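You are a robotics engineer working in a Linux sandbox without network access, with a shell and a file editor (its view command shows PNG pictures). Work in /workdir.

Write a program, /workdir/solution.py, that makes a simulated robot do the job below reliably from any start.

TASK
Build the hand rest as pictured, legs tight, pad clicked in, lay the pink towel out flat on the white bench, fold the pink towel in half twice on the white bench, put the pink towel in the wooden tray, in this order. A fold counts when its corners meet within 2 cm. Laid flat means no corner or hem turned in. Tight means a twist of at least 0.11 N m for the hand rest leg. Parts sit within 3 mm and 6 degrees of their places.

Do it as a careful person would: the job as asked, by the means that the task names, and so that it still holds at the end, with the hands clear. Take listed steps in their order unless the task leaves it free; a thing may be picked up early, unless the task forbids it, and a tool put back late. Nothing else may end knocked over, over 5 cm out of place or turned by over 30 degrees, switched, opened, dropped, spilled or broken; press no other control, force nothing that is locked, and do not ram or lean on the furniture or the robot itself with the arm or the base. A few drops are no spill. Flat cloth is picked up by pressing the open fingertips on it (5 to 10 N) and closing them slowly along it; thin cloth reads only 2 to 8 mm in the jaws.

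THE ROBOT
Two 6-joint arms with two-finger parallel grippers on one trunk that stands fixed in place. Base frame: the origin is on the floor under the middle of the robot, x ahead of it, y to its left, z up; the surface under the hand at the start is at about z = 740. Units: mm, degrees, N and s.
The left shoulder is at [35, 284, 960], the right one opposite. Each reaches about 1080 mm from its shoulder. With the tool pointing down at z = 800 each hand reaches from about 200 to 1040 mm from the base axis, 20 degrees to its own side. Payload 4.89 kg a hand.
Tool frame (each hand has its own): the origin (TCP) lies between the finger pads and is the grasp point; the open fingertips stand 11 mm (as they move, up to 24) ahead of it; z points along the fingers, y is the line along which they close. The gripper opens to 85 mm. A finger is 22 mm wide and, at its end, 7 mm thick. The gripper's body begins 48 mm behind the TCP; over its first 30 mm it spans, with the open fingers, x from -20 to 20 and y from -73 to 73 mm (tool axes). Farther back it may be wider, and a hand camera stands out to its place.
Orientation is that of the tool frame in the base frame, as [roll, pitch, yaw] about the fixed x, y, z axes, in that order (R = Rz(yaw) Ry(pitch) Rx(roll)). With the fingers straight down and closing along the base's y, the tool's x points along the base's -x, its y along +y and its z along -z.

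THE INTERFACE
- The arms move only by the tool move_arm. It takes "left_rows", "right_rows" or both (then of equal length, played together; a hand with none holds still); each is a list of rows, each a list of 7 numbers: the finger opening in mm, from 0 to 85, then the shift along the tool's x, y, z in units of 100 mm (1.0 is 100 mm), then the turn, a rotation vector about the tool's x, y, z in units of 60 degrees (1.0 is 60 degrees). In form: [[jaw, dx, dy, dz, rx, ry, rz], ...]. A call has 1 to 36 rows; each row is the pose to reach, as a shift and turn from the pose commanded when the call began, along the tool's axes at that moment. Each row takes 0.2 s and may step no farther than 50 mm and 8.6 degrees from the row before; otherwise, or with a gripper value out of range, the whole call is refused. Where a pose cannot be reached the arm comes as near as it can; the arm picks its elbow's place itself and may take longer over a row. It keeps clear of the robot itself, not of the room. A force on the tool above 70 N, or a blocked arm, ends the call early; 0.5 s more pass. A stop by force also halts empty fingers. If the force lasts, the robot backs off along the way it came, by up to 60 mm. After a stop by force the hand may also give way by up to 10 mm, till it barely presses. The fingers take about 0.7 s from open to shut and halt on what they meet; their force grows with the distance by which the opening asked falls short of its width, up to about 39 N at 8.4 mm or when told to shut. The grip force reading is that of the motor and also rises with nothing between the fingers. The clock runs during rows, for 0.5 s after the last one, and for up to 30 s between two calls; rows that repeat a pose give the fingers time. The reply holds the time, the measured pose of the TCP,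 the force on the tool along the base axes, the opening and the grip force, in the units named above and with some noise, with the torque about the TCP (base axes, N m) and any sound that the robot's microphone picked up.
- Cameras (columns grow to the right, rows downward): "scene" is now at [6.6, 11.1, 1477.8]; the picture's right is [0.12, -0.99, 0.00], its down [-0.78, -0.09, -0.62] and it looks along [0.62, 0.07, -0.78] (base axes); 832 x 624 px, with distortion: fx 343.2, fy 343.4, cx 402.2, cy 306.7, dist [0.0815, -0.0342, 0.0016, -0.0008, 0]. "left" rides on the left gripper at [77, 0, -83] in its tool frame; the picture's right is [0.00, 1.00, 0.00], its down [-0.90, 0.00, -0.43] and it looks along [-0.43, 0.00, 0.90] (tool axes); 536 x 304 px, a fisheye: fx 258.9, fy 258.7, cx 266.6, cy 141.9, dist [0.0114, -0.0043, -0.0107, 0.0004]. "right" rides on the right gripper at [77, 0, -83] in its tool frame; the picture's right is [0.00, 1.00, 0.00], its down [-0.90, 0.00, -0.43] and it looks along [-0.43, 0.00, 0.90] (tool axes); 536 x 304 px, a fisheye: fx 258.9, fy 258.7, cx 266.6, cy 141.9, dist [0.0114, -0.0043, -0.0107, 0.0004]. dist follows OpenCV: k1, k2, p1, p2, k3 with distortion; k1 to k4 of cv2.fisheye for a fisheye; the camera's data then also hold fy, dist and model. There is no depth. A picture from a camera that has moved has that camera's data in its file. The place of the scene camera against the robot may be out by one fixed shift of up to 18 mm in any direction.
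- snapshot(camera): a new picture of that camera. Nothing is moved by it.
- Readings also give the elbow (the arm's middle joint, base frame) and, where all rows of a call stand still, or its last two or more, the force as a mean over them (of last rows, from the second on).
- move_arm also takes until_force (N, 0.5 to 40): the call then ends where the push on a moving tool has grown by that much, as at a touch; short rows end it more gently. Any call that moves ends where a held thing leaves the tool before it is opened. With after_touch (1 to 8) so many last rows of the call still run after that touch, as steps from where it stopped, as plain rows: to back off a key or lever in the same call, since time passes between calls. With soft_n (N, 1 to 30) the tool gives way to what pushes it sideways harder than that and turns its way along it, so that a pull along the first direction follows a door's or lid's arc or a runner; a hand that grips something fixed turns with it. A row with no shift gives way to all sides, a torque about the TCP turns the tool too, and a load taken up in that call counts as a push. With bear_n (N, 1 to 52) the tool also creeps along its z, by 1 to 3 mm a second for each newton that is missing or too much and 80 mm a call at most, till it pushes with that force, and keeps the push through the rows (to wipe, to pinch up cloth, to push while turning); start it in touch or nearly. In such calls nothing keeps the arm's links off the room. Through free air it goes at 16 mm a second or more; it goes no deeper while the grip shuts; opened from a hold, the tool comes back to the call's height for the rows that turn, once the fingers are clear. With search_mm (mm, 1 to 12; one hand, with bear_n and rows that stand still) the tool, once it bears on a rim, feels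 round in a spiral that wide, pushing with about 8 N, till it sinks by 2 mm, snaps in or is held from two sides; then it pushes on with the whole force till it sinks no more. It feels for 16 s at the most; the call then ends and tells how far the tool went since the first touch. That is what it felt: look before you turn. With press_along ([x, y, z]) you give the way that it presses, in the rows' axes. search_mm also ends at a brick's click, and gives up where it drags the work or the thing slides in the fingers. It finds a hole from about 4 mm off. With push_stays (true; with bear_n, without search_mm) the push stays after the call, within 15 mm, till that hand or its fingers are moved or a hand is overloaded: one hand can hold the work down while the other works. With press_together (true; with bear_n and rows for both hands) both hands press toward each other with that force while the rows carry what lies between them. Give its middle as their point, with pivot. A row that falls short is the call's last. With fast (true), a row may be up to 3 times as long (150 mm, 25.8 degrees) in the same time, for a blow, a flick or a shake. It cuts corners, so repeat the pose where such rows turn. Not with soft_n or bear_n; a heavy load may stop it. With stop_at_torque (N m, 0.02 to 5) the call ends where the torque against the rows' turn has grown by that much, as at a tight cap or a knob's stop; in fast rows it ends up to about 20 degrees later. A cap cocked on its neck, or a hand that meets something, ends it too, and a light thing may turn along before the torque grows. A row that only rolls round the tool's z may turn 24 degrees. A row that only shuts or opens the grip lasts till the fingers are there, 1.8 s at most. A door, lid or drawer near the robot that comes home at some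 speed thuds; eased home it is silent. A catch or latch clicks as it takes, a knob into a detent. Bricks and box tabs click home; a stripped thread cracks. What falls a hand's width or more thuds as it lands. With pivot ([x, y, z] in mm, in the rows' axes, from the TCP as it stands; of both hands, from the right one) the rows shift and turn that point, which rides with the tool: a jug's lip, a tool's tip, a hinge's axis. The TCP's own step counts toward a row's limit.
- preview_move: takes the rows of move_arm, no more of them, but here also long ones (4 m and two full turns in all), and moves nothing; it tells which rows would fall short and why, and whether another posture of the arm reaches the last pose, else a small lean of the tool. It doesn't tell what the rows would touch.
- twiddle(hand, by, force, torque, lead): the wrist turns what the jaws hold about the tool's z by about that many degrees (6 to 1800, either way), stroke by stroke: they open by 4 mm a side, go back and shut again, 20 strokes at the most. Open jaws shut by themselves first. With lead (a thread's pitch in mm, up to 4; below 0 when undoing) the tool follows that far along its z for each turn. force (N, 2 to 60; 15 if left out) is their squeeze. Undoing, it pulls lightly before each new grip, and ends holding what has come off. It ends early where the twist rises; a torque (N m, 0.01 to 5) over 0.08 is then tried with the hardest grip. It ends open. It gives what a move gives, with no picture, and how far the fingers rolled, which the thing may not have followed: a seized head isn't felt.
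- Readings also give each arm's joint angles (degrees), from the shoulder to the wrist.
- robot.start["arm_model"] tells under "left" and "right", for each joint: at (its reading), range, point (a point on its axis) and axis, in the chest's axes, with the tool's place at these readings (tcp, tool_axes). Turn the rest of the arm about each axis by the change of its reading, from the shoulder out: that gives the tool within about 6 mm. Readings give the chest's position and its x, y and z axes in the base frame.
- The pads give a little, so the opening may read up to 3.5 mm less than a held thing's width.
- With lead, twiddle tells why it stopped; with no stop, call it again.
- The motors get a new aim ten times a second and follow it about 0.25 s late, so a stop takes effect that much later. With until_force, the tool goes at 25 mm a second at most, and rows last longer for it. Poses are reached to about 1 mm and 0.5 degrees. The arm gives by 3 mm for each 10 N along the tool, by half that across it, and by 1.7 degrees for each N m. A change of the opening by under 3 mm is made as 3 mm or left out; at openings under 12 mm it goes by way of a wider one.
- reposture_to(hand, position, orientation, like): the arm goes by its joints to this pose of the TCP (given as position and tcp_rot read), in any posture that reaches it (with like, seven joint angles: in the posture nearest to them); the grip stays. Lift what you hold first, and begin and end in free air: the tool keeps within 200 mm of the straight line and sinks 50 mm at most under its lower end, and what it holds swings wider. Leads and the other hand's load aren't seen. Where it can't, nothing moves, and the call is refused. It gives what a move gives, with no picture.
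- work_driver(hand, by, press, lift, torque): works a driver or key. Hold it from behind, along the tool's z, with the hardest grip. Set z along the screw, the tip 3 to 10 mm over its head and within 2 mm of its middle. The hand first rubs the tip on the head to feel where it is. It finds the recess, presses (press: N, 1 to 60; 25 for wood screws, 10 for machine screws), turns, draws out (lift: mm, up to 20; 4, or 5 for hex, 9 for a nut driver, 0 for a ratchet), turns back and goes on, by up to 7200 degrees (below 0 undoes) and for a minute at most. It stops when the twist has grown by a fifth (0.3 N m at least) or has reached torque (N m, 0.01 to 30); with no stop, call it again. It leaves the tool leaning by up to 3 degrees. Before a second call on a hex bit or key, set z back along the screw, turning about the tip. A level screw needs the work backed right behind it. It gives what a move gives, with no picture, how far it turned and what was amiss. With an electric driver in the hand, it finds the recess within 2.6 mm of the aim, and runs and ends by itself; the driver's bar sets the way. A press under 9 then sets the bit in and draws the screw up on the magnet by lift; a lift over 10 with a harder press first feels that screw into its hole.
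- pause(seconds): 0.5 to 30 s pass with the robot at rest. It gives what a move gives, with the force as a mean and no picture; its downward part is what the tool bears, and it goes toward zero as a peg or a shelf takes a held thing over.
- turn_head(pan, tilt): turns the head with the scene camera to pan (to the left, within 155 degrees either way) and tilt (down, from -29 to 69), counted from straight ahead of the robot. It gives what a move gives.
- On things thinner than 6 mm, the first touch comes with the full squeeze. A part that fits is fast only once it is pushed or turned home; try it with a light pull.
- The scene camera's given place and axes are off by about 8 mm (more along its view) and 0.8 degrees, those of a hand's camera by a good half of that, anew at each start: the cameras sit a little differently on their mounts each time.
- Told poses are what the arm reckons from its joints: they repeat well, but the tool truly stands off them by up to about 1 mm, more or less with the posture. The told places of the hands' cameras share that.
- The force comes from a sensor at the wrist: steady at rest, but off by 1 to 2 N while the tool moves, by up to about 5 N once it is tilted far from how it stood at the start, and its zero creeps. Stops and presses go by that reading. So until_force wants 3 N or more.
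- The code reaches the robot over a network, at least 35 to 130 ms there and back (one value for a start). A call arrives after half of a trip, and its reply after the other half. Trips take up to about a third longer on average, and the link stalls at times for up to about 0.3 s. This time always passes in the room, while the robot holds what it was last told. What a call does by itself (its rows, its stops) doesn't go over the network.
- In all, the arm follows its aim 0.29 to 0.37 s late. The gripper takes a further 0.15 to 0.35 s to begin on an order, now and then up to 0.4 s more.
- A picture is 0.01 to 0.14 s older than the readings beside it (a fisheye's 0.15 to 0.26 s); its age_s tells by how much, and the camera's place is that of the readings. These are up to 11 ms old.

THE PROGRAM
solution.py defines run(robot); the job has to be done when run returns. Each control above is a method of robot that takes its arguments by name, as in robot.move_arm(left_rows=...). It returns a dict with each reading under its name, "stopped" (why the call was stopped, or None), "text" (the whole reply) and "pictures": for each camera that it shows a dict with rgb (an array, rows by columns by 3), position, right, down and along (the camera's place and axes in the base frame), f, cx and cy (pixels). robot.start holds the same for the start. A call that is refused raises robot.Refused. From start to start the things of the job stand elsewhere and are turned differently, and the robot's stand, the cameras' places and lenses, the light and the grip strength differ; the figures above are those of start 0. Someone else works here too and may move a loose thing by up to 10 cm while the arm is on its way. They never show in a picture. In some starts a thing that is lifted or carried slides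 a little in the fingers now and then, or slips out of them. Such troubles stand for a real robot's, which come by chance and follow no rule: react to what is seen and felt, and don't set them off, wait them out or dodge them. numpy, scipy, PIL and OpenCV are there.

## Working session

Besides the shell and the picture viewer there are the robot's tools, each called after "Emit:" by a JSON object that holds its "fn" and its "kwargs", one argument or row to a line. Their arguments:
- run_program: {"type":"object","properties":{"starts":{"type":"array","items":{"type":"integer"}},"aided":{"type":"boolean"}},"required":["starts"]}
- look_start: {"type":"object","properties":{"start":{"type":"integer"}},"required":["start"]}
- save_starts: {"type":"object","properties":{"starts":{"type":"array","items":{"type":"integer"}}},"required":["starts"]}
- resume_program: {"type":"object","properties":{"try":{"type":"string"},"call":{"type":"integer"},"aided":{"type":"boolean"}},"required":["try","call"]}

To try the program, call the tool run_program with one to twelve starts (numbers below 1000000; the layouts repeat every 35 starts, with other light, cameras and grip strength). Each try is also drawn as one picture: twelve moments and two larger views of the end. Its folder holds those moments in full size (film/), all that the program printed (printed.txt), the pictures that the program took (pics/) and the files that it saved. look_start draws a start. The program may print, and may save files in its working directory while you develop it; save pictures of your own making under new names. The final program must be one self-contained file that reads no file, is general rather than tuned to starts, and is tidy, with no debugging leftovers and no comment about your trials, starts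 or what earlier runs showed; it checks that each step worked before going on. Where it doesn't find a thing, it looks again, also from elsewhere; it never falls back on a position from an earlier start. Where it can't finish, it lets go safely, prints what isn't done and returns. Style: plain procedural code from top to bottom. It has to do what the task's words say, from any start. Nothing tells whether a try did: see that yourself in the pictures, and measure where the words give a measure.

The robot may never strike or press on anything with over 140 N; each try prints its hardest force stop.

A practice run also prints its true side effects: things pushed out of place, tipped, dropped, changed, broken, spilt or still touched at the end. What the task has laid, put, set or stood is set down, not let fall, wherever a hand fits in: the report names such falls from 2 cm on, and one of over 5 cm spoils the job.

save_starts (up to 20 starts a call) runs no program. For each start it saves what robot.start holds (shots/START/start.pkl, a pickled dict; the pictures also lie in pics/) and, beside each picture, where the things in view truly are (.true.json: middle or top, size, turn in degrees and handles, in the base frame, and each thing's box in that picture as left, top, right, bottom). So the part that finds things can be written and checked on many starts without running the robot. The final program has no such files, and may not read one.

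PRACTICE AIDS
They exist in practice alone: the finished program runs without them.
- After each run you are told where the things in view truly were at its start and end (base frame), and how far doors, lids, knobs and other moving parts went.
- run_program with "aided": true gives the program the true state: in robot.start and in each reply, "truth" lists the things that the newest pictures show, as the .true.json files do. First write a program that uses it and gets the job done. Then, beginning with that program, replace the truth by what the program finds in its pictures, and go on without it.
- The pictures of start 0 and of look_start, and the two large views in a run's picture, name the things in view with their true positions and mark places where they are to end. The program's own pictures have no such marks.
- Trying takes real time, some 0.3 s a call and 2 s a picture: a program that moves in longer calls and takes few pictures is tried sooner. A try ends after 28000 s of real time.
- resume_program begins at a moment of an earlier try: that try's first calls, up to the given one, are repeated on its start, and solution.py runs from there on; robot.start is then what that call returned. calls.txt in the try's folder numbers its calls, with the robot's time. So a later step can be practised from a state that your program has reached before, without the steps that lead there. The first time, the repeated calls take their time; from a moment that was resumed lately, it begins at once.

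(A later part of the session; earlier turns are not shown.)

```bash
cd /workdir; python3 -c "
import json,pickle
for s in range(35):
    d=json.load(open(f'shots/{s}/pics/000_scene.true.json'))
    st=pickle.load(open(f'shots/{s}/start.pkl','rb'))
    print('---',s, st['left_position'],st['right_position'],st['head pan, tilt'],st['chest position'])
    for t in d['things']:
        print('  ',t['name'],t.get('centre',t.get('top')),t.get('size',''),t.get('yaw',''),t.get('tilt',''),t.get('foot_top_z',''),t.get('own_corners',''),t.get('lies_open',''),t.get('top_z',''))
"
```

```text
--- 0 [524.4, 198.8, 1023.2] [655.3, -227.2, 1019.0] [6.9, 51.6] [-0.1, 0.1, 959.9]
   hand rest deck [595.0, -247.0, 754.0] [210.0, 58.0, 16.0] 0.0 0 [746.0, 762.0]   
   hand rest leg [406.0, -189.0, 780.0] [24.0, 24.0, 69.0] 178.0 0 [746.0, 815.0]   
   hand rest leg [413.0, -134.0, 780.0] [24.0, 24.0, 69.0] 120.0 0 [746.0, 815.0]   
   wrist pad [614.0, -386.0, 762.0] [202.0, 50.0, 32.0] 30.0 5 [740.0, 784.0]   
   pink towel [575.0, 72.0, 768.0]     [[490.0, 154.0, 743.0], [628.0, 97.0, 743.0], [506.0, -35.0, 744.0], [587.0, 177.0, 743.0]] 0.2 829.0
   white bench [745.0, 90.0, 740.0] [1190.0, 790.0] 90.0     
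   wooden tray [534.0, 455.0, 746.0] [188.0, 258.0] -73.0     
   hand rest base [595.0, -153.0, 756.0] [190.0, 66.0, 21.0] 0.0 0 [746.0, 767.0]   
   purple work board [550.0, -245.0, 747.0] [270.0, 340.0, 14.0] -90.0 0 [740.0, 754.0]   
   wooden tray [534.0, 455.0, 754.0] [200.0, 270.0, 28.0] -73.0 0 [740.0, 768.0]   
--- 1 [543.5, 136.4, 1078.1] [660.3, -393.5, 1022.8] [3.5, 52.1] [-0.1, -0.1, 959.9]
   hand rest deck [595.0, -297.0, 754.0] [210.0, 58.0, 16.0] 0.0 0 [746.0, 762.0]   
   hand rest leg [415.0, -249.0, 780.0] [24.0, 24.0, 69.0] 111.0 0 [746.0, 815.0]   
   hand rest leg [404.0, -344.0, 780.0] [24.0, 24.0, 69.0] -112.0 0 [746.0, 815.0]   
   wrist pad [595.0, -385.0, 762.0] [202.0, 50.0, 32.0] 0.0 0 [746.0, 778.0]   
   pink towel [541.0, 83.0, 764.0]     [[464.0, 153.0, 743.0], [574.0, 81.0, 742.0], [455.0, -15.0, 756.0], [564.0, 208.0, 743.0]] 0.23 805.0
   white bench [745.0, 40.0, 740.0] [1190.0, 790.0] 90.0     
   wooden tray [527.0, 393.0, 746.0] [188.0, 258.0] -110.0     
   purple work board [550.0, -295.0, 747.0] [270.0, 340.0, 14.0] -90.0 0 [740.0, 754.0]   
   hand rest base [595.0, -203.0, 756.0] [190.0, 66.0, 21.0] 0.0 0 [746.0, 767.0]   
   wooden tray [527.0, 393.0, 754.0] [200.0, 270.0, 28.0] -110.0 0 [740.0, 768.0]   
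--- 2 [546.5, 278.2, 1077.2] [577.3, -136.5, 1060.6] [15.4, 54.2] [-0.0, 0.1, 960.1]
   hand rest deck [595.0, -147.0, 754.0] [210.0, 58.0, 16.0] 0.0 0 [746.0, 762.0]   
   hand rest leg [399.0, -132.0, 780.0] [24.0, 24.0, 69.0] 21.0 0 [746.0, 815.0]   
   hand rest leg [460.0, -68.0, 780.0] [24.0, 24.0, 69.0] 46.0 0 [746.0, 815.0]   
   wrist pad [571.0, -247.0, 762.0] [202.0, 50.0, 32.0] 2.0 0 [746.0, 778.0]   
   pink towel [596.0, 203.0, 766.0]     [[525.0, 305.0, 743.0], [652.0, 218.0, 743.0], [514.0, 98.0, 743.0], [648.0, 308.0, 744.0]] 0.23 812.0
   white bench [745.0, 190.0, 740.0] [1190.0, 790.0] 90.0     
   wooden tray [538.0, 502.0, 746.0] [188.0, 258.0] -119.0     
   purple work board [550.0, -145.0, 747.0] [270.0, 340.0, 14.0] -90.0 0 [740.0, 754.0]   
   hand rest base [595.0, -53.0, 756.0] [190.0, 66.0, 21.0] 0.0 0 [746.0, 767.0]   
   wooden tray [538.0, 502.0, 754.0] [200.0, 270.0, 28.0] -119.0 0 [740.0, 768.0]   
--- 3 [522.6, 202.6, 983.8] [513.6, -225.1, 1077.9] [7.6, 55.5] [0.1, 0.1, 959.9]
   hand rest deck [545.0, -247.0, 754.0] [210.0, 58.0, 16.0] 0.0 0 [746.0, 762.0]   
   hand rest leg [347.0, -138.0, 780.0] [24.0, 24.0, 69.0] -117.0 0 [746.0, 815.0]   
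   hand rest leg [338.0, -262.0, 780.0] [24.0, 24.0, 69.0] 152.0 0 [746.0, 815.0]   
   wrist pad [447.0, -351.0, 762.0] [202.0, 50.0, 32.0] 0.0 0 [746.0, 778.0]   
   pink towel [468.0, 66.0, 767.0]     [[388.0, 154.0, 743.0], [528.0, 73.0, 743.0], [381.0, -12.0, 743.0], [447.0, 192.0, 750.0]] 0.23 813.0
   white bench [695.0, 90.0, 740.0] [1190.0, 790.0] 90.0     
   wooden tray [489.0, 362.0, 746.0] [188.0, 258.0] -105.0     
   wooden tray [489.0, 362.0, 754.0] [200.0, 270.0, 28.0] -105.0 0 [740.0, 768.0]   
   hand rest base [545.0, -153.0, 756.0] [190.0, 66.0, 21.0] 0.0 0 [746.0, 767.0]   
   purple work board [500.0, -245.0, 747.0] [270.0, 340.0, 14.0] -90.0 0 [740.0, 754.0]   
   leaflet [856.0, 429.0, 873.0] [420.0, 193.0, 265.0] -96.0 0 [740.0, 1005.0]   
--- 4 [611.8, 369.3, 1025.8] [662.5, -191.0, 986.9] [11.3, 55.0] [-0.0, -0.1, 960.0]
   hand rest deck [545.0, -197.0, 754.0] [210.0, 58.0, 16.0] 0.0 0 [746.0, 762.0]   
   hand rest leg [412.0, -180.0, 780.0] [24.0, 24.0, 69.0] -95.0 0 [746.0, 815.0]   
   hand rest leg [364.0, -75.0, 780.0] [24.0, 24.0, 69.0] -13.0 0 [746.0, 815.0]   
   wrist pad [429.0, -339.0, 761.0] [202.0, 50.0, 32.0] -4.0 10 [739.0, 782.0]   
   pink towel [432.0, 165.0, 768.0]     [[358.0, 259.0, 743.0], [489.0, 191.0, 743.0], [366.0, 64.0, 743.0], [462.0, 239.0, 784.0]] 0.18 828.0
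   white bench [695.0, 140.0, 740.0] [1190.0, 790.0] 90.0     
   wooden tray [504.0, 504.0, 746.0] [188.0, 258.0] -108.0     
   hand rest base [545.0, -103.0, 756.0] [190.0, 66.0, 21.0] 0.0 0 [746.0, 767.0]   
   purple work board [500.0, -195.0, 747.0] [270.0, 340.0, 14.0] -90.0 0 [740.0, 754.0]   
   wooden tray [504.0, 504.0, 754.0] [200.0, 270.0, 28.0] -108.0 0 [740.0, 768.0]   
   leaflet [902.0, 418.0, 873.0] [420.0, 193.0, 265.0] -100.0 0 [740.0, 1005.0]   
--- 5 [707.0, 331.8, 1006.5] [575.4, -300.6, 1015.9] [7.5, 55.3] [0.2, 0.2, 960.2]
   hand rest deck [545.0, -247.0, 754.0] [210.0, 58.0, 16.0] 0.0 0 [746.0, 762.0]   
   hand rest leg [415.0, -151.0, 780.0] [24.0, 24.0, 69.0] -154.0 0 [746.0, 815.0]   
   hand rest leg [362.0, -260.0, 780.0] [24.0, 24.0, 69.0] 89.0 0 [746.0, 815.0]   
   wrist pad [476.0, -326.0, 762.0] [202.0, 50.0, 32.0] -179.0 0 [746.0, 778.0]   
   pink towel [467.0, 148.0, 768.0]     [[403.0, 237.0, 743.0], [520.0, 153.0, 743.0], [387.0, 107.0, 743.0], [473.0, 269.0, 746.0]] 0.22 830.0
   white bench [695.0, 90.0, 740.0] [1190.0, 790.0] 90.0     
   wooden tray [475.0, 437.0, 746.0] [188.0, 258.0] -104.0     
   leaflet [802.0, 430.0, 873.0] [420.0, 193.0, 265.0] -96.0 0 [740.0, 1005.0]   
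   purple work board [500.0, -245.0, 747.0] [270.0, 340.0, 14.0] -90.0 0 [740.0, 754.0]   
   hand rest base [545.0, -153.0, 756.0] [190.0, 66.0, 21.0] 0.0 0 [746.0, 767.0]   
   wooden tray [475.0, 437.0, 754.0] [200.0, 270.0, 28.0] -104.0 0 [740.0, 768.0]   
--- 6 [603.3, 159.9, 1057.3] [561.1, -399.5, 1009.6] [4.6, 60.6] [0.2, -0.0, 959.8]
   hand rest deck [445.0, -297.0, 754.0] [210.0, 58.0, 16.0] 0.0 0 [746.0, 762.0]   
   hand rest leg [232.0, -243.0, 780.0] [24.0, 24.0, 69.0] 58.0 0 [746.0, 815.0]   
   hand rest leg [305.0, -206.0, 780.0] [24.0, 24.0, 69.0] 95.0 0 [746.0, 815.0]   
   wrist pad [445.0, -385.0, 762.0] [202.0, 50.0, 32.0] 0.0 0 [746.0, 778.0]   
   pink towel [386.0, 30.0, 765.0]     [[301.0, 115.0, 743.0], [424.0, 39.0, 742.0], [307.0, -58.0, 745.0], [421.0, 144.0, 745.0]] 0.24 804.0
   white bench [595.0, 40.0, 740.0] [1190.0, 790.0] 90.0     
   wooden tray [382.0, 307.0, 746.0] [188.0, 258.0] -79.0     
   purple work board [400.0, -295.0, 747.0] [270.0, 340.0, 14.0] -90.0 0 [740.0, 754.0]   
   hand rest base [445.0, -203.0, 756.0] [190.0, 66.0, 21.0] 0.0 0 [746.0, 767.0]   
   leaflet [805.0, 363.0, 873.0] [420.0, 193.0, 265.0] -84.0 0 [740.0, 1005.0]   
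   wooden tray [382.0, 307.0, 754.0] [200.0, 270.0, 28.0] -79.0 0 [740.0, 768.0]   
--- 7 [544.7, 133.2, 1003.7] [700.0, -345.5, 1041.9] [3.4, 50.0] [-0.0, -0.1, 959.9]
   hand rest deck [645.0, -297.0, 754.0] [210.0, 58.0, 16.0] 0.0 0 [746.0, 762.0]   
   hand rest leg [502.0, -219.0, 780.0] [24.0, 24.0, 69.0] -153.0 0 [746.0, 815.0]   
   hand rest leg [444.0, -267.0, 780.0] [24.0, 24.0, 69.0] 40.0 0 [746.0, 815.0]   
   wrist pad [645.0, -385.0, 762.0] [202.0, 50.0, 32.0] 0.0 0 [746.0, 778.0]   
   pink towel [614.0, 60.0, 762.0]     [[537.0, 137.0, 743.0], [641.0, 63.0, 742.0], [548.0, -57.0, 743.0], [648.0, 188.0, 744.0]] 0.27 803.0
   white bench [795.0, 40.0, 740.0] [1190.0, 790.0] 90.0     
   wooden tray [583.0, 401.0, 746.0] [188.0, 258.0] -83.0     
   purple work board [600.0, -295.0, 747.0] [270.0, 340.0, 14.0] -90.0 0 [740.0, 754.0]   
   hand rest base [645.0, -203.0, 756.0] [190.0, 66.0, 21.0] 0.0 0 [746.0, 767.0]   
   wooden tray [583.0, 401.0, 754.0] [200.0, 270.0, 28.0] -83.0 0 [740.0, 768.0]   
--- 8 [534.9, 354.6, 1031.4] [543.7, -135.8, 1076.2] [16.6, 56.1] [-0.1, 0.0, 959.9]
   hand rest deck [545.0, -147.0, 754.0] [210.0, 58.0, 16.0] 0.0 0 [746.0, 762.0]   
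   hand rest leg [353.0, -61.0, 780.0] [24.0, 24.0, 69.0] 144.0 0 [746.0, 815.0]   
   hand rest leg [403.0, -79.0, 780.0] [24.0, 24.0, 69.0] -135.0 0 [746.0, 815.0]   
   wrist pad [545.0, -235.0, 762.0] [202.0, 50.0, 32.0] 0.0 0 [746.0, 778.0]   
   pink towel [531.0, 248.0, 767.0]     [[478.0, 350.0, 743.0], [591.0, 257.0, 743.0], [446.0, 207.0, 743.0], [534.0, 370.0, 746.0]] 0.2 816.0
   white bench [695.0, 190.0, 740.0] [1190.0, 790.0] 90.0     
   wooden tray [505.0, 545.0, 746.0] [188.0, 258.0] -101.0     
   hand rest base [545.0, -53.0, 756.0] [190.0, 66.0, 21.0] 0.0 0 [746.0, 767.0]   
   purple work board [500.0, -145.0, 747.0] [270.0, 340.0, 14.0] -90.0 0 [740.0, 754.0]   
   wooden tray [505.0, 545.0, 754.0] [200.0, 270.0, 28.0] -101.0 0 [740.0, 768.0]   
   leaflet [856.0, 559.0, 873.0] [420.0, 193.0, 265.0] -92.0 0 [740.0, 1005.0]   
--- 9 [622.5, 255.1, 1053.3] [641.3, -172.8, 1070.7] [10.0, 52.3] [-0.2, 0.0, 960.1]
   hand rest deck [595.0, -197.0, 754.0] [210.0, 58.0, 16.0] 0.0 0 [746.0, 762.0]   
   hand rest leg [445.0, -84.0, 780.0] [24.0, 24.0, 69.0] 118.0 0 [746.0, 815.0]   
   hand rest leg [392.0, -93.0, 780.0] [24.0, 24.0, 69.0] 128.0 0 [746.0, 815.0]   
   wrist pad [609.0, -325.0, 762.0] [202.0, 50.0, 32.0] 166.0 0 [746.0, 778.0]   
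   pink towel [550.0, 113.0, 764.0]     [[468.0, 206.0, 743.0], [603.0, 134.0, 743.0], [479.0, 5.0, 743.0], [590.0, 228.0, 745.0]] 0.24 803.0
   white bench [745.0, 140.0, 740.0] [1190.0, 790.0] 90.0     
   wooden tray [503.0, 459.0, 746.0] [188.0, 258.0] -93.0     
   hand rest base [595.0, -103.0, 756.0] [190.0, 66.0, 21.0] 0.0 0 [746.0, 767.0]   
   purple work board [550.0, -195.0, 747.0] [270.0, 340.0, 14.0] -90.0 0 [740.0, 754.0]   
   wooden tray [503.0, 459.0, 754.0] [200.0, 270.0, 28.0] -93.0 0 [740.0, 768.0]   
   leaflet [883.0, 484.0, 873.0] [420.0, 193.0, 265.0] -84.0 0 [740.0, 1005.0]   
--- 10 [696.3, 292.4, 1005.3] [607.1, -299.9, 1042.6] [6.6, 53.0] [-0.0, -0.0, 959.8]
   hand rest deck [601.0, -295.0, 754.0] [210.0, 58.0, 16.0] 178.0 0 [746.0, 762.0]   
   hand rest leg [588.0, -228.0, 780.0] [24.0, 24.0, 69.0] -143.0 0 [746.0, 815.0]   
   hand rest leg [413.0, -252.0, 780.0] [24.0, 24.0, 69.0] -141.0 0 [746.0, 815.0]   
   wrist pad [554.0, -391.0, 761.0] [202.0, 50.0, 32.0] -168.0 7 [739.0, 782.0]   
   pink towel [484.0, 66.0, 765.0]     [[395.0, 139.0, 743.0], [520.0, 75.0, 742.0], [444.0, -62.0, 743.0], [499.0, 188.0, 744.0]] 0.25 809.0
   white bench [745.0, 90.0, 740.0] [1190.0, 790.0] 90.0     
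   wooden tray [531.0, 380.0, 746.0] [188.0, 258.0] -66.0     
   purple work board [550.0, -245.0, 747.0] [270.0, 340.0, 14.0] -90.0 0 [740.0, 754.0]   
   wooden tray [531.0, 380.0, 754.0] [200.0, 270.0, 28.0] -66.0 0 [740.0, 768.0]   
   leaflet [955.0, 379.0, 873.0] [420.0, 193.0, 265.0] -91.0 0 [740.0, 1005.0]   
   hand rest base [595.0, -153.0, 756.0] [190.0, 66.0, 21.0] 0.0 0 [746.0, 767.0]   
--- 11 [560.8, 304.8, 995.2] [657.5, -200.6, 1066.2] [10.9, 50.2] [-0.0, 0.2, 960.0]
   hand rest deck [645.0, -197.0, 754.0] [210.0, 58.0, 16.0] 0.0 0 [746.0, 762.0]   
   hand rest leg [511.0, -119.0, 780.0] [24.0, 24.0, 69.0] -101.0 0 [746.0, 815.0]   
   hand rest leg [489.0, -174.0, 780.0] [24.0, 24.0, 69.0] -60.0 0 [746.0, 815.0]   
   wrist pad [675.0, -333.0, 762.0] [202.0, 50.0, 32.0] -45.0 4 [740.0, 784.0]   
   pink towel [576.0, 175.0, 765.0]     [[497.0, 268.0, 743.0], [617.0, 181.0, 742.0], [491.0, 104.0, 743.0], [613.0, 286.0, 744.0]] 0.24 808.0
   white bench [795.0, 140.0, 740.0] [1190.0, 790.0] 90.0     
   wooden tray [610.0, 482.0, 746.0] [188.0, 258.0] -85.0     
   wooden tray [610.0, 482.0, 754.0] [200.0, 270.0, 28.0] -85.0 0 [740.0, 768.0]   
   purple work board [600.0, -195.0, 747.0] [270.0, 340.0, 14.0] -90.0 0 [740.0, 754.0]   
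   hand rest base [645.0, -103.0, 756.0] [190.0, 66.0, 21.0] 0.0 0 [746.0, 767.0]   
--- 12 [662.8, 316.4, 1072.4] [596.7, -275.0, 1006.6] [9.5, 54.8] [0.1, 0.1, 960.1]
   hand rest deck [595.0, -247.0, 754.0] [210.0, 58.0, 16.0] 0.0 0 [746.0, 762.0]   
   hand rest leg [436.0, -296.0, 780.0] [24.0, 24.0, 69.0] -50.0 0 [746.0, 815.0]   
   hand rest leg [413.0, -248.0, 780.0] [24.0, 24.0, 69.0] 31.0 0 [746.0, 815.0]   
   wrist pad [548.0, -371.0, 762.0] [202.0, 50.0, 32.0] -169.0 0 [746.0, 778.0]   
   pink towel [573.0, 83.0, 765.0]     [[489.0, 158.0, 743.0], [629.0, 108.0, 743.0], [501.0, 0.0, 744.0], [558.0, 205.0, 745.0]] 0.21 811.0
   white bench [745.0, 90.0, 740.0] [1190.0, 790.0] 90.0     
   wooden tray [561.0, 460.0, 746.0] [188.0, 258.0] -106.0     
   purple work board [550.0, -245.0, 747.0] [270.0, 340.0, 14.0] -90.0 0 [740.0, 754.0]   
   hand rest base [595.0, -153.0, 756.0] [190.0, 66.0, 21.0] 0.0 0 [746.0, 767.0]   
   leaflet [892.0, 457.0, 873.0] [420.0, 193.0, 265.0] -90.0 0 [740.0, 1005.0]   
   wooden tray [561.0, 460.0, 754.0] [200.0, 270.0, 28.0] -106.0 0 [740.0, 768.0]   
--- 13 [569.5, 310.2, 1083.9] [550.4, -102.7, 1051.2] [17.0, 55.8] [-0.0, -0.0, 960.1]
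   hand rest deck [545.0, -147.0, 754.0] [210.0, 58.0, 16.0] 0.0 0 [746.0, 762.0]   
   hand rest leg [367.0, -184.0, 780.0] [24.0, 24.0, 69.0] -60.0 0 [746.0, 815.0]   
   hand rest leg [377.0, -63.0, 780.0] [24.0, 24.0, 69.0] 155.0 0 [746.0, 815.0]   
   wrist pad [545.0, -235.0, 762.0] [202.0, 50.0, 32.0] 0.0 0 [746.0, 778.0]   
   pink towel [438.0, 238.0, 766.0]     [[356.0, 332.0, 743.0], [488.0, 263.0, 743.0], [380.0, 113.0, 745.0], [449.0, 349.0, 743.0]] 0.21 811.0
   white bench [695.0, 190.0, 740.0] [1190.0, 790.0] 90.0     
   wooden tray [495.0, 567.0, 746.0] [188.0, 258.0] -81.0     
   hand rest base [545.0, -53.0, 756.0] [190.0, 66.0, 21.0] 0.0 0 [746.0, 767.0]   
   purple work board [500.0, -145.0, 747.0] [270.0, 340.0, 14.0] -90.0 0 [740.0, 754.0]   
   wooden tray [495.0, 567.0, 754.0] [200.0, 270.0, 28.0] -81.0 0 [740.0, 768.0]   
   leaflet [839.0, 551.0, 873.0] [420.0, 193.0, 265.0] -86.0 0 [740.0, 1005.0]   
--- 14 [583.4, 222.9, 1039.2] [627.8, -361.4, 1056.2] [2.9, 51.4] [-0.1, 0.1, 960.2]
   hand rest deck [595.0, -297.0, 754.0] [210.0, 58.0, 16.0] 0.0 0 [746.0, 762.0]   
   hand rest leg [455.0, -186.0, 780.0] [24.0, 24.0, 69.0] 21.0 0 [746.0, 815.0]   
   hand rest leg [401.0, -349.0, 780.0] [24.0, 24.0, 69.0] 41.0 0 [746.0, 815.0]   
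   wrist pad [627.0, -433.0, 762.0] [202.0, 50.0, 32.0] 135.0 4 [740.0, 784.0]   
   pink towel [567.0, 42.0, 768.0]     [[484.0, 111.0, 743.0], [613.0, 54.0, 743.0], [510.0, -66.0, 743.0], [534.0, 156.0, 744.0]] 0.19 817.0
   white bench [745.0, 40.0, 740.0] [1190.0, 790.0] 90.0     
   wooden tray [569.0, 373.0, 746.0] [188.0, 258.0] -72.0     
   purple work board [550.0, -295.0, 747.0] [270.0, 340.0, 14.0] -90.0 0 [740.0, 754.0]   
   wooden tray [569.0, 373.0, 754.0] [200.0, 270.0, 28.0] -72.0 0 [740.0, 768.0]   
   hand rest base [595.0, -203.0, 756.0] [190.0, 66.0, 21.0] 0.0 0 [746.0, 767.0]   
   leaflet [870.0, 401.0, 873.0] [420.0, 193.0, 265.0] -85.0 0 [740.0, 1005.0]   
< truncated lines 176-239 >
...[478.0, -346.0, 780.0] [24.0, 24.0, 69.0] -113.0 0 [746.0, 815.0]   
   wrist pad [645.0, -435.0, 762.0] [202.0, 50.0, 32.0] 0.0 0 [746.0, 778.0]   
   pink towel [581.0, 39.0, 767.0]     [[504.0, 139.0, 743.0], [637.0, 57.0, 743.0], [499.0, -46.0, 745.0], [621.0, 131.0, 743.0]] 0.21 815.0
   white bench [795.0, -10.0, 740.0] [1190.0, 790.0] 90.0     
   wooden tray [626.0, 356.0, 746.0] [188.0, 258.0] -103.0     
   purple work board [600.0, -345.0, 747.0] [270.0, 340.0, 14.0] -90.0 0 [740.0, 754.0]   
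   hand rest base [645.0, -253.0, 756.0] [190.0, 66.0, 21.0] 0.0 0 [746.0, 767.0]   
   wooden tray [626.0, 356.0, 754.0] [200.0, 270.0, 28.0] -103.0 0 [740.0, 768.0]   
--- 21 [520.0, 210.2, 1070.1] [563.8, -211.3, 1060.9] [12.7, 58.9] [0.0, 0.1, 960.2]
   hand rest deck [495.0, -197.0, 754.0] [210.0, 58.0, 16.0] 0.0 0 [746.0, 762.0]   
   hand rest leg [335.0, -108.0, 780.0] [24.0, 24.0, 69.0] -76.0 0 [746.0, 815.0]   
   hand rest leg [354.0, -218.0, 780.0] [24.0, 24.0, 69.0] 115.0 0 [746.0, 815.0]   
   wrist pad [502.0, -337.0, 762.0] [202.0, 50.0, 32.0] -139.0 4 [740.0, 783.0]   
   pink towel [445.0, 77.0, 769.0]     [[367.0, 155.0, 743.0], [484.0, 82.0, 742.0], [387.0, -35.0, 743.0], [423.0, 207.0, 750.0]] 0.19 829.0
   white bench [645.0, 140.0, 740.0] [1190.0, 790.0] 90.0     
   wooden tray [435.0, 495.0, 746.0] [188.0, 258.0] -100.0     
   hand rest base [495.0, -103.0, 756.0] [190.0, 66.0, 21.0] 0.0 0 [746.0, 767.0]   
   purple work board [450.0, -195.0, 747.0] [270.0, 340.0, 14.0] -90.0 0 [740.0, 754.0]   
   wooden tray [435.0, 495.0, 754.0] [200.0, 270.0, 28.0] -100.0 0 [740.0, 768.0]   
--- 22 [656.0, 182.8, 993.5] [672.9, -394.9, 1084.3] [7.5, 54.1] [0.1, 0.2, 960.0]
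   hand rest deck [545.0, -247.0, 754.0] [210.0, 58.0, 16.0] 0.0 0 [746.0, 762.0]   
   hand rest leg [346.0, -294.0, 780.0] [24.0, 24.0, 69.0] 88.0 0 [746.0, 815.0]   
   hand rest leg [396.0, -163.0, 780.0] [24.0, 24.0, 69.0] 43.0 0 [746.0, 815.0]   
   wrist pad [474.0, -379.0, 762.0] [202.0, 50.0, 32.0] 148.0 0 [746.0, 778.0]   
   pink towel [432.0, 74.0, 767.0]     [[355.0, 163.0, 743.0], [486.0, 88.0, 743.0], [343.0, -3.0, 759.0], [474.0, 183.0, 745.0]] 0.22 809.0
   white bench [695.0, 90.0, 740.0] [1190.0, 790.0] 90.0     
   wooden tray [537.0, 417.0, 746.0] [188.0, 258.0] -92.0     
   wooden tray [537.0, 417.0, 754.0] [200.0, 270.0, 28.0] -92.0 0 [740.0, 768.0]   
   leaflet [861.0, 456.0, 873.0] [420.0, 193.0, 265.0] -94.0 0 [740.0, 1005.0]   
   purple work board [500.0, -245.0, 747.0] [270.0, 340.0, 14.0] -90.0 0 [740.0, 754.0]   
   hand rest base [545.0, -153.0, 756.0] [190.0, 66.0, 21.0] 0.0 0 [746.0, 767.0]   
--- 23 [635.0, 418.4, 1063.7] [535.9, -165.4, 1043.3] [17.2, 56.8] [-0.1, -0.1, 960.0]
   hand rest deck [545.0, -147.0, 754.0] [210.0, 58.0, 16.0] 0.0 0 [746.0, 762.0]   
   hand rest leg [362.0, -190.0, 780.0] [24.0, 24.0, 69.0] 177.0 0 [746.0, 815.0]   
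   hand rest leg [408.0, -155.0, 780.0] [24.0, 24.0, 69.0] 34.0 0 [746.0, 815.0]   
   wrist pad [545.0, -235.0, 762.0] [202.0, 50.0, 32.0] 0.0 0 [746.0, 778.0]   
   pink towel [460.0, 219.0, 767.0]     [[372.0, 290.0, 743.0], [492.0, 223.0, 742.0], [419.0, 97.0, 744.0], [494.0, 312.0, 744.0]] 0.21 812.0
   white bench [695.0, 190.0, 740.0] [1190.0, 790.0] 90.0     
   wooden tray [497.0, 481.0, 746.0] [188.0, 258.0] -81.0     
   purple work board [500.0, -145.0, 747.0] [270.0, 340.0, 14.0] -90.0 0 [740.0, 754.0]   
   hand rest base [545.0, -53.0, 756.0] [190.0, 66.0, 21.0] 0.0 0 [746.0, 767.0]   
   leaflet [895.0, 437.0, 873.0] [420.0, 193.0, 265.0] -88.0 0 [740.0, 1005.0]   
   wooden tray [497.0, 481.0, 754.0] [200.0, 270.0, 28.0] -81.0 0 [740.0, 768.0]   
--- 24 [669.2, 394.8, 1077.0] [608.8, -243.7, 1042.2] [10.9, 52.5] [0.0, 0.1, 960.1]
   hand rest deck [595.0, -197.0, 754.0] [210.0, 58.0, 16.0] 0.0 0 [746.0, 762.0]   
   hand rest leg [428.0, -114.0, 780.0] [24.0, 24.0, 69.0] 81.0 0 [746.0, 815.0]   
   hand rest leg [392.0, -192.0, 780.0] [24.0, 24.0, 69.0] -176.0 0 [746.0, 815.0]   
   wrist pad [610.0, -319.0, 762.0] [202.0, 50.0, 32.0] -10.0 0 [746.0, 778.0]   
   pink towel [557.0, 165.0, 767.0]     [[483.0, 261.0, 743.0], [612.0, 171.0, 742.0], [476.0, 82.0, 743.0], [550.0, 281.0, 745.0]] 0.2 821.0
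   white bench [745.0, 140.0, 740.0] [1190.0, 790.0] 90.0     
   wooden tray [508.0, 450.0, 746.0] [188.0, 258.0] -96.0     
   leaflet [801.0, 503.0, 873.0] [420.0, 193.0, 265.0] -84.0 0 [740.0, 1005.0]   
   purple work board [550.0, -195.0, 747.0] [270.0, 340.0, 14.0] -90.0 0 [740.0, 754.0]   
   hand rest base [595.0, -103.0, 756.0] [190.0, 66.0, 21.0] 0.0 0 [746.0, 767.0]   
   wooden tray [508.0, 450.0, 754.0] [200.0, 270.0, 28.0] -96.0 0 [740.0, 768.0]   
--- 25 [678.3, 381.3, 1011.8] [609.2, -206.5, 1051.4] [15.9, 54.8] [0.2, 0.0, 960.0]
   hand rest deck [595.0, -147.0, 754.0] [210.0, 58.0, 16.0] 0.0 0 [746.0, 762.0]   
   hand rest leg [413.0, -123.0, 780.0] [24.0, 24.0, 69.0] -123.0 0 [746.0, 815.0]   
   hand rest leg [409.0, -28.0, 780.0] [24.0, 24.0, 69.0] 66.0 0 [746.0, 815.0]   
   wrist pad [597.0, -289.0, 761.0] [202.0, 50.0, 32.0] 6.0 9 [739.0, 782.0]   
   pink towel [556.0, 214.0, 767.0]     [[488.0, 317.0, 743.0], [614.0, 225.0, 743.0], [474.0, 164.0, 743.0], [550.0, 330.0, 754.0]] 0.21 816.0
   white bench [745.0, 190.0, 740.0] [1190.0, 790.0] 90.0     
   wooden tray [534.0, 546.0, 746.0] [188.0, 258.0] -67.0     
   purple work board [550.0, -145.0, 747.0] [270.0, 340.0, 14.0] -90.0 0 [740.0, 754.0]   
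   hand rest base [595.0, -53.0, 756.0] [190.0, 66.0, 21.0] 0.0 0 [746.0, 767.0]   
   wooden tray [534.0, 546.0, 754.0] [200.0, 270.0, 28.0] -67.0 0 [740.0, 768.0]   
   leaflet [941.0, 549.0, 873.0] [420.0, 193.0, 265.0] -90.0 0 [740.0, 1005.0]   
--- 26 [532.4, 173.8, 1000.6] [533.4, -171.5, 1008.9] [8.2, 58.3] [0.0, -0.1, 960.1]
   hand rest deck [495.0, -247.0, 754.0] [210.0, 58.0, 16.0] 0.0 0 [746.0, 762.0]   
   hand rest leg [295.0, -221.0, 780.0] [24.0, 24.0, 69.0] 85.0 0 [746.0, 815.0]   
   hand rest leg [296.0, -127.0, 780.0] [24.0, 24.0, 69.0] 15.0 0 [746.0, 815.0]   
   wrist pad [387.0, -383.0, 762.0] [202.0, 50.0, 32.0] -144.0 5 [740.0, 784.0]   
   pink towel [434.0, 117.0, 764.0]     [[357.0, 209.0, 743.0], [473.0, 125.0, 742.0], [371.0, 25.0, 743.0], [476.0, 221.0, 745.0]] 0.21 804.0
   white bench [645.0, 90.0, 740.0] [1190.0, 790.0] 90.0     
   wooden tray [420.0, 452.0, 746.0] [188.0, 258.0] -94.0     
   hand rest base [495.0, -153.0, 756.0] [190.0, 66.0, 21.0] 0.0 0 [746.0, 767.0]   
   purple work board [450.0, -245.0, 747.0] [270.0, 340.0, 14.0] -90.0 0 [740.0, 754.0]   
   wooden tray [420.0, 452.0, 754.0] [200.0, 270.0, 28.0] -94.0 0 [740.0, 768.0]   
   leaflet [820.0, 434.0, 873.0] [420.0, 193.0, 265.0] -98.0 0 [740.0, 1005.0]   
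--- 27 [630.4, 265.0, 1056.4] [511.9, -228.1, 1045.2] [3.0, 54.8] [-0.1, -0.0, 960.1]
   hand rest deck [545.0, -297.0, 754.0] [210.0, 58.0, 16.0] 0.0 0 [746.0, 762.0]   
   hand rest leg [402.0, -269.0, 780.0] [24.0, 24.0, 69.0] 116.0 0 [746.0, 815.0]   
   hand rest leg [334.0, -224.0, 780.0] [24.0, 24.0, 69.0] -33.0 0 [746.0, 815.0]   
   wrist pad [554.0, -422.0, 762.0] [202.0, 50.0, 32.0] 35.0 0 [746.0, 778.0]   
   pink towel [455.0, 101.0, 766.0]     [[370.0, 179.0, 743.0], [510.0, 126.0, 743.0], [390.0, -2.0, 743.0], [438.0, 225.0, 751.0]] 0.19 822.0
   white bench [695.0, 40.0, 740.0] [1190.0, 790.0] 90.0     
   wooden tray [536.0, 347.0, 746.0] [188.0, 258.0] -85.0     
   hand rest base [545.0, -203.0, 756.0] [190.0, 66.0, 21.0] 0.0 0 [746.0, 767.0]   
   purple work board [500.0, -295.0, 747.0] [270.0, 340.0, 14.0] -90.0 0 [740.0, 754.0]   
   wooden tray [536.0, 347.0, 754.0] [200.0, 270.0, 28.0] -85.0 0 [740.0, 768.0]   
   leaflet [898.0, 374.0, 873.0] [420.0, 193.0, 265.0] -106.0 0 [740.0, 1005.0]   
--- 28 [661.1, 273.9, 1024.8] [609.5, -164.5, 984.5] [11.0, 54.3] [0.0, 0.0, 960.0]
   hand rest deck [595.0, -197.0, 754.0] [210.0, 58.0, 16.0] 0.0 0 [746.0, 762.0]   
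   hand rest leg [451.0, -221.0, 780.0] [24.0, 24.0, 69.0] 120.0 0 [746.0, 815.0]   
   hand rest leg [390.0, -197.0, 780.0] [24.0, 24.0, 69.0] 159.0 0 [746.0, 815.0]   
   wrist pad [587.0, -323.0, 762.0] [202.0, 50.0, 32.0] -143.0 0 [746.0, 778.0]   
   pink towel [476.0, 141.0, 768.0]     [[387.0, 211.0, 743.0], [524.0, 150.0, 743.0], [410.0, 33.0, 745.0], [447.0, 263.0, 747.0]] 0.2 826.0
   white bench [745.0, 140.0, 740.0] [1190.0, 790.0] 90.0     
   wooden tray [540.0, 508.0, 746.0] [188.0, 258.0] -63.0     
   hand rest base [595.0, -103.0, 756.0] [190.0, 66.0, 21.0] 0.0 0 [746.0, 767.0]   
   purple work board [550.0, -195.0, 747.0] [270.0, 340.0, 14.0] -90.0 0 [740.0, 754.0]   
   leaflet [873.0, 499.0, 873.0] [420.0, 193.0, 265.0] -86.0 0 [740.0, 1005.0]   
   wooden tray [540.0, 508.0, 754.0] [200.0, 270.0, 28.0] -63.0 0 [740.0, 768.0]   
--- 29 [621.1, 176.0, 1041.8] [572.9, -324.2, 988.0] [6.4, 53.5] [0.1, 0.0, 960.0]
   hand rest deck [595.0, -247.0, 754.0] [210.0, 58.0, 16.0] 0.0 0 [746.0, 762.0]   
   hand rest leg [418.0, -271.0, 780.0] [24.0, 24.0, 69.0] -106.0 0 [746.0, 815.0]   
   hand rest leg [452.0, -145.0, 780.0] [24.0, 24.0, 69.0] -180.0 0 [746.0, 815.0]   
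   wrist pad [548.0, -362.0, 762.0] [202.0, 50.0, 32.0] -6.0 0 [746.0, 778.0]   
   pink towel [473.0, 92.0, 767.0]     [[382.0, 163.0, 743.0], [527.0, 111.0, 744.0], [417.0, -22.0, 743.0], [469.0, 227.0, 756.0]] 0.19 832.0
   white bench [745.0, 90.0, 740.0] [1190.0, 790.0] 90.0     
   wooden tray [551.0, 352.0, 746.0] [188.0, 258.0] -88.0     
   purple work board [550.0, -245.0, 747.0] [270.0, 340.0, 14.0] -90.0 0 [740.0, 754.0]   
   hand rest base [595.0, -153.0, 756.0] [190.0, 66.0, 21.0] 0.0 0 [746.0, 767.0]   
   wooden tray [551.0, 352.0, 754.0] [200.0, 270.0, 28.0] -88.0 0 [740.0, 768.0]   
   leaflet [844.0, 459.0, 873.0] [420.0, 193.0, 265.0] -88.0 0 [740.0, 1005.0]   
--- 30 [617.6, 180.0, 1037.3] [515.3, -220.0, 1033.8] [8.1, 58.0] [0.0, 0.2, 960.0]
   hand rest deck [495.0, -247.0, 754.0] [210.0, 58.0, 16.0] 0.0 0 [746.0, 762.0]   
   hand rest leg [360.0, -232.0, 780.0] [24.0, 24.0, 69.0] 32.0 0 [746.0, 815.0]   
   hand rest leg [313.0, -164.0, 780.0] [24.0, 24.0, 69.0] -73.0 0 [746.0, 815.0]   
   wrist pad [495.0, -335.0, 762.0] [202.0, 50.0, 32.0] 0.0 0 [746.0, 778.0]   
   pink towel [444.0, 69.0, 765.0]     [[359.0, 151.0, 743.0], [479.0, 70.0, 742.0], [400.0, 39.0, 772.0], [490.0, 169.0, 745.0]] 0.23 828.0
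   white bench [645.0, 90.0, 740.0] [1190.0, 790.0] 90.0     
   wooden tray [457.0, 451.0, 746.0] [188.0, 258.0] -60.0     
   hand rest base [495.0, -153.0, 756.0] [190.0, 66.0, 21.0] 0.0 0 [746.0, 767.0]   
   purple work board [450.0, -245.0, 747.0] [270.0, 340.0, 14.0] -90.0 0 [740.0, 754.0]   
   leaflet [841.0, 401.0, 873.0] [420.0, 193.0, 265.0] -78.0 0 [740.0, 1005.0]   
   wooden tray [457.0, 451.0, 754.0] [200.0, 270.0, 28.0] -60.0 0 [740.0, 768.0]   
--- 31 [618.3, 173.5, 984.8] [605.5, -284.3, 990.9] [2.5, 55.0] [-0.1, -0.2, 960.0]
   hand rest deck [545.0, -297.0, 754.0] [210.0, 58.0, 16.0] 0.0 0 [746.0, 762.0]   
   hand rest leg [370.0, -299.0, 780.0] [24.0, 24.0, 69.0] -87.0 0 [746.0, 815.0]   
   hand rest leg [338.0, -238.0, 780.0] [24.0, 24.0, 69.0] -116.0 0 [746.0, 815.0]   
   wrist pad [442.0, -417.0, 762.0] [202.0, 50.0, 32.0] -173.0 0 [746.0, 778.0]   
   pink towel [559.0, 47.0, 765.0]     [[476.0, 142.0, 743.0], [609.0, 74.0, 743.0], [489.0, -63.0, 746.0], [580.0, 151.0, 743.0]] 0.22 807.0
   white bench [695.0, 40.0, 740.0] [1190.0, 790.0] 90.0     
   wooden tray [536.0, 386.0, 746.0] [188.0, 258.0] -84.0     
   hand rest base [545.0, -203.0, 756.0] [190.0, 66.0, 21.0] 0.0 0 [746.0, 767.0]   
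   purple work board [500.0, -295.0, 747.0] [270.0, 340.0, 14.0] -90.0 0 [740.0, 754.0]   
   wooden tray [536.0, 386.0, 754.0] [200.0, 270.0, 28.0] -84.0 0 [740.0, 768.0]   
   leaflet [827.0, 389.0, 873.0] [420.0, 193.0, 265.0] -81.0 0 [740.0, 1005.0]   
--- 32 [549.9, 108.8, 1040.7] [537.9, -327.9, 1057.3] [3.2, 49.3] [-0.1, 0.0, 960.1]
   hand rest deck [645.0, -297.0, 754.0] [210.0, 58.0, 16.0] 0.0 0 [746.0, 762.0]   
   hand rest leg [494.0, -311.0, 780.0] [24.0, 24.0, 69.0] 133.0 0 [746.0, 815.0]   
   hand rest leg [445.0, -210.0, 780.0] [24.0, 24.0, 69.0] -140.0 0 [746.0, 815.0]   
   wrist pad [625.0, -405.0, 762.0] [202.0, 50.0, 32.0] -7.0 0 [746.0, 778.0]   
   pink towel [627.0, 37.0, 766.0]     [[556.0, 137.0, 743.0], [682.0, 48.0, 743.0], [584.0, 16.0, 750.0], [658.0, 153.0, 745.0]] 0.22 815.0
   white bench [795.0, 40.0, 740.0] [1190.0, 790.0] 90.0     
   wooden tray [557.0, 322.0, 746.0] [188.0, 258.0] -89.0     
   purple work board [600.0, -295.0, 747.0] [270.0, 340.0, 14.0] -90.0 0 [740.0, 754.0]   
   hand rest base [645.0, -203.0, 756.0] [190.0, 66.0, 21.0] 0.0 0 [746.0, 767.0]   
   wooden tray [557.0, 322.0, 754.0] [200.0, 270.0, 28.0] -89.0 0 [740.0, 768.0]   
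--- 33 [679.1, 257.5, 995.4] [687.6, -415.5, 1062.1] [3.9, 52.3] [-0.0, -0.1, 960.1]
   hand rest deck [595.0, -297.0, 754.0] [210.0, 58.0, 16.0] 0.0 0 [746.0, 762.0]   
   hand rest leg [421.0, -182.0, 780.0] [24.0, 24.0, 69.0] -60.0 0 [746.0, 815.0]   
   hand rest leg [468.0, -233.0, 780.0] [24.0, 24.0, 69.0] 174.0 0 [746.0, 815.0]   
   wrist pad [579.0, -436.0, 762.0] [202.0, 50.0, 32.0] 39.0 4 [740.0, 784.0]   
   pink towel [553.0, 22.0, 770.0]     [[468.0, 98.0, 743.0], [607.0, 47.0, 743.0], [479.0, -71.0, 744.0], [522.0, 147.0, 749.0]] 0.19 827.0
   white bench [745.0, 40.0, 740.0] [1190.0, 790.0] 90.0     
   wooden tray [498.0, 409.0, 746.0] [188.0, 258.0] -89.0     
   leaflet [885.0, 385.0, 873.0] [420.0, 193.0, 265.0] -101.0 0 [740.0, 1005.0]   
   wooden tray [498.0, 409.0, 754.0] [200.0, 270.0, 28.0] -89.0 0 [740.0, 768.0]   
   purple work board [550.0, -295.0, 747.0] [270.0, 340.0, 14.0] -90.0 0 [740.0, 754.0]   
   hand rest base [595.0, -203.0, 756.0] [190.0, 66.0, 21.0] 0.0 0 [746.0, 767.0]   
--- 34 [539.0, 153.9, 1005.3] [648.6, -304.4, 1071.9] [7.9, 54.4] [0.1, -0.2, 960.1]
   hand rest deck [545.0, -247.0, 754.0] [210.0, 58.0, 16.0] 0.0 0 [746.0, 762.0]   
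   hand rest leg [354.0, -295.0, 780.0] [24.0, 24.0, 69.0] -7.0 0 [746.0, 815.0]   
   hand rest leg [374.0, -138.0, 780.0] [24.0, 24.0, 69.0] -148.0 0 [746.0, 815.0]   
   wrist pad [594.0, -387.0, 761.0] [202.0, 50.0, 32.0] -8.0 9 [739.0, 783.0]   
   pink towel [519.0, 76.0, 768.0]     [[433.0, 141.0, 743.0], [558.0, 82.0, 742.0], [485.0, -42.0, 743.0], [520.0, 197.0, 743.0]] 0.2 815.0
   white bench [695.0, 90.0, 740.0] [1190.0, 790.0] 90.0     
   wooden tray [484.0, 389.0, 746.0] [188.0, 258.0] -82.0     
   wooden tray [484.0, 389.0, 754.0] [200.0, 270.0, 28.0] -82.0 0 [740.0, 768.0]   
   purple work board [500.0, -245.0, 747.0] [270.0, 340.0, 14.0] -90.0 0 [740.0, 754.0]   
   hand rest base [545.0, -153.0, 756.0] [190.0, 66.0, 21.0] 0.0 0 [746.0, 767.0]   
   leaflet [814.0, 441.0, 873.0] [420.0, 193.0, 265.0] -97.0 0 [740.0, 1005.0]   
```

```bash
cd /workdir; mkdir -p w; python3 -c "
import cv2,numpy as np
for k in range(3):
    ims=[]
    for s in range(k*12,min(35,k*12+12)):
        im=cv2.imread(f'shots/{s}/pics/000_scene.png')[90:450,110:720]
        cv2.putText(im,str(s),(5,25),0,0.8,(0,0,255),2)
        ims.append(im)
    while len(ims)<12: ims.append(ims[0]*0)
    cv2.imwrite(f'w/m{k}.png',np.vstack([np.hstack(ims[i*3:i*3+3]) for i in range(4)]))
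"
```

```text
(no output)
```

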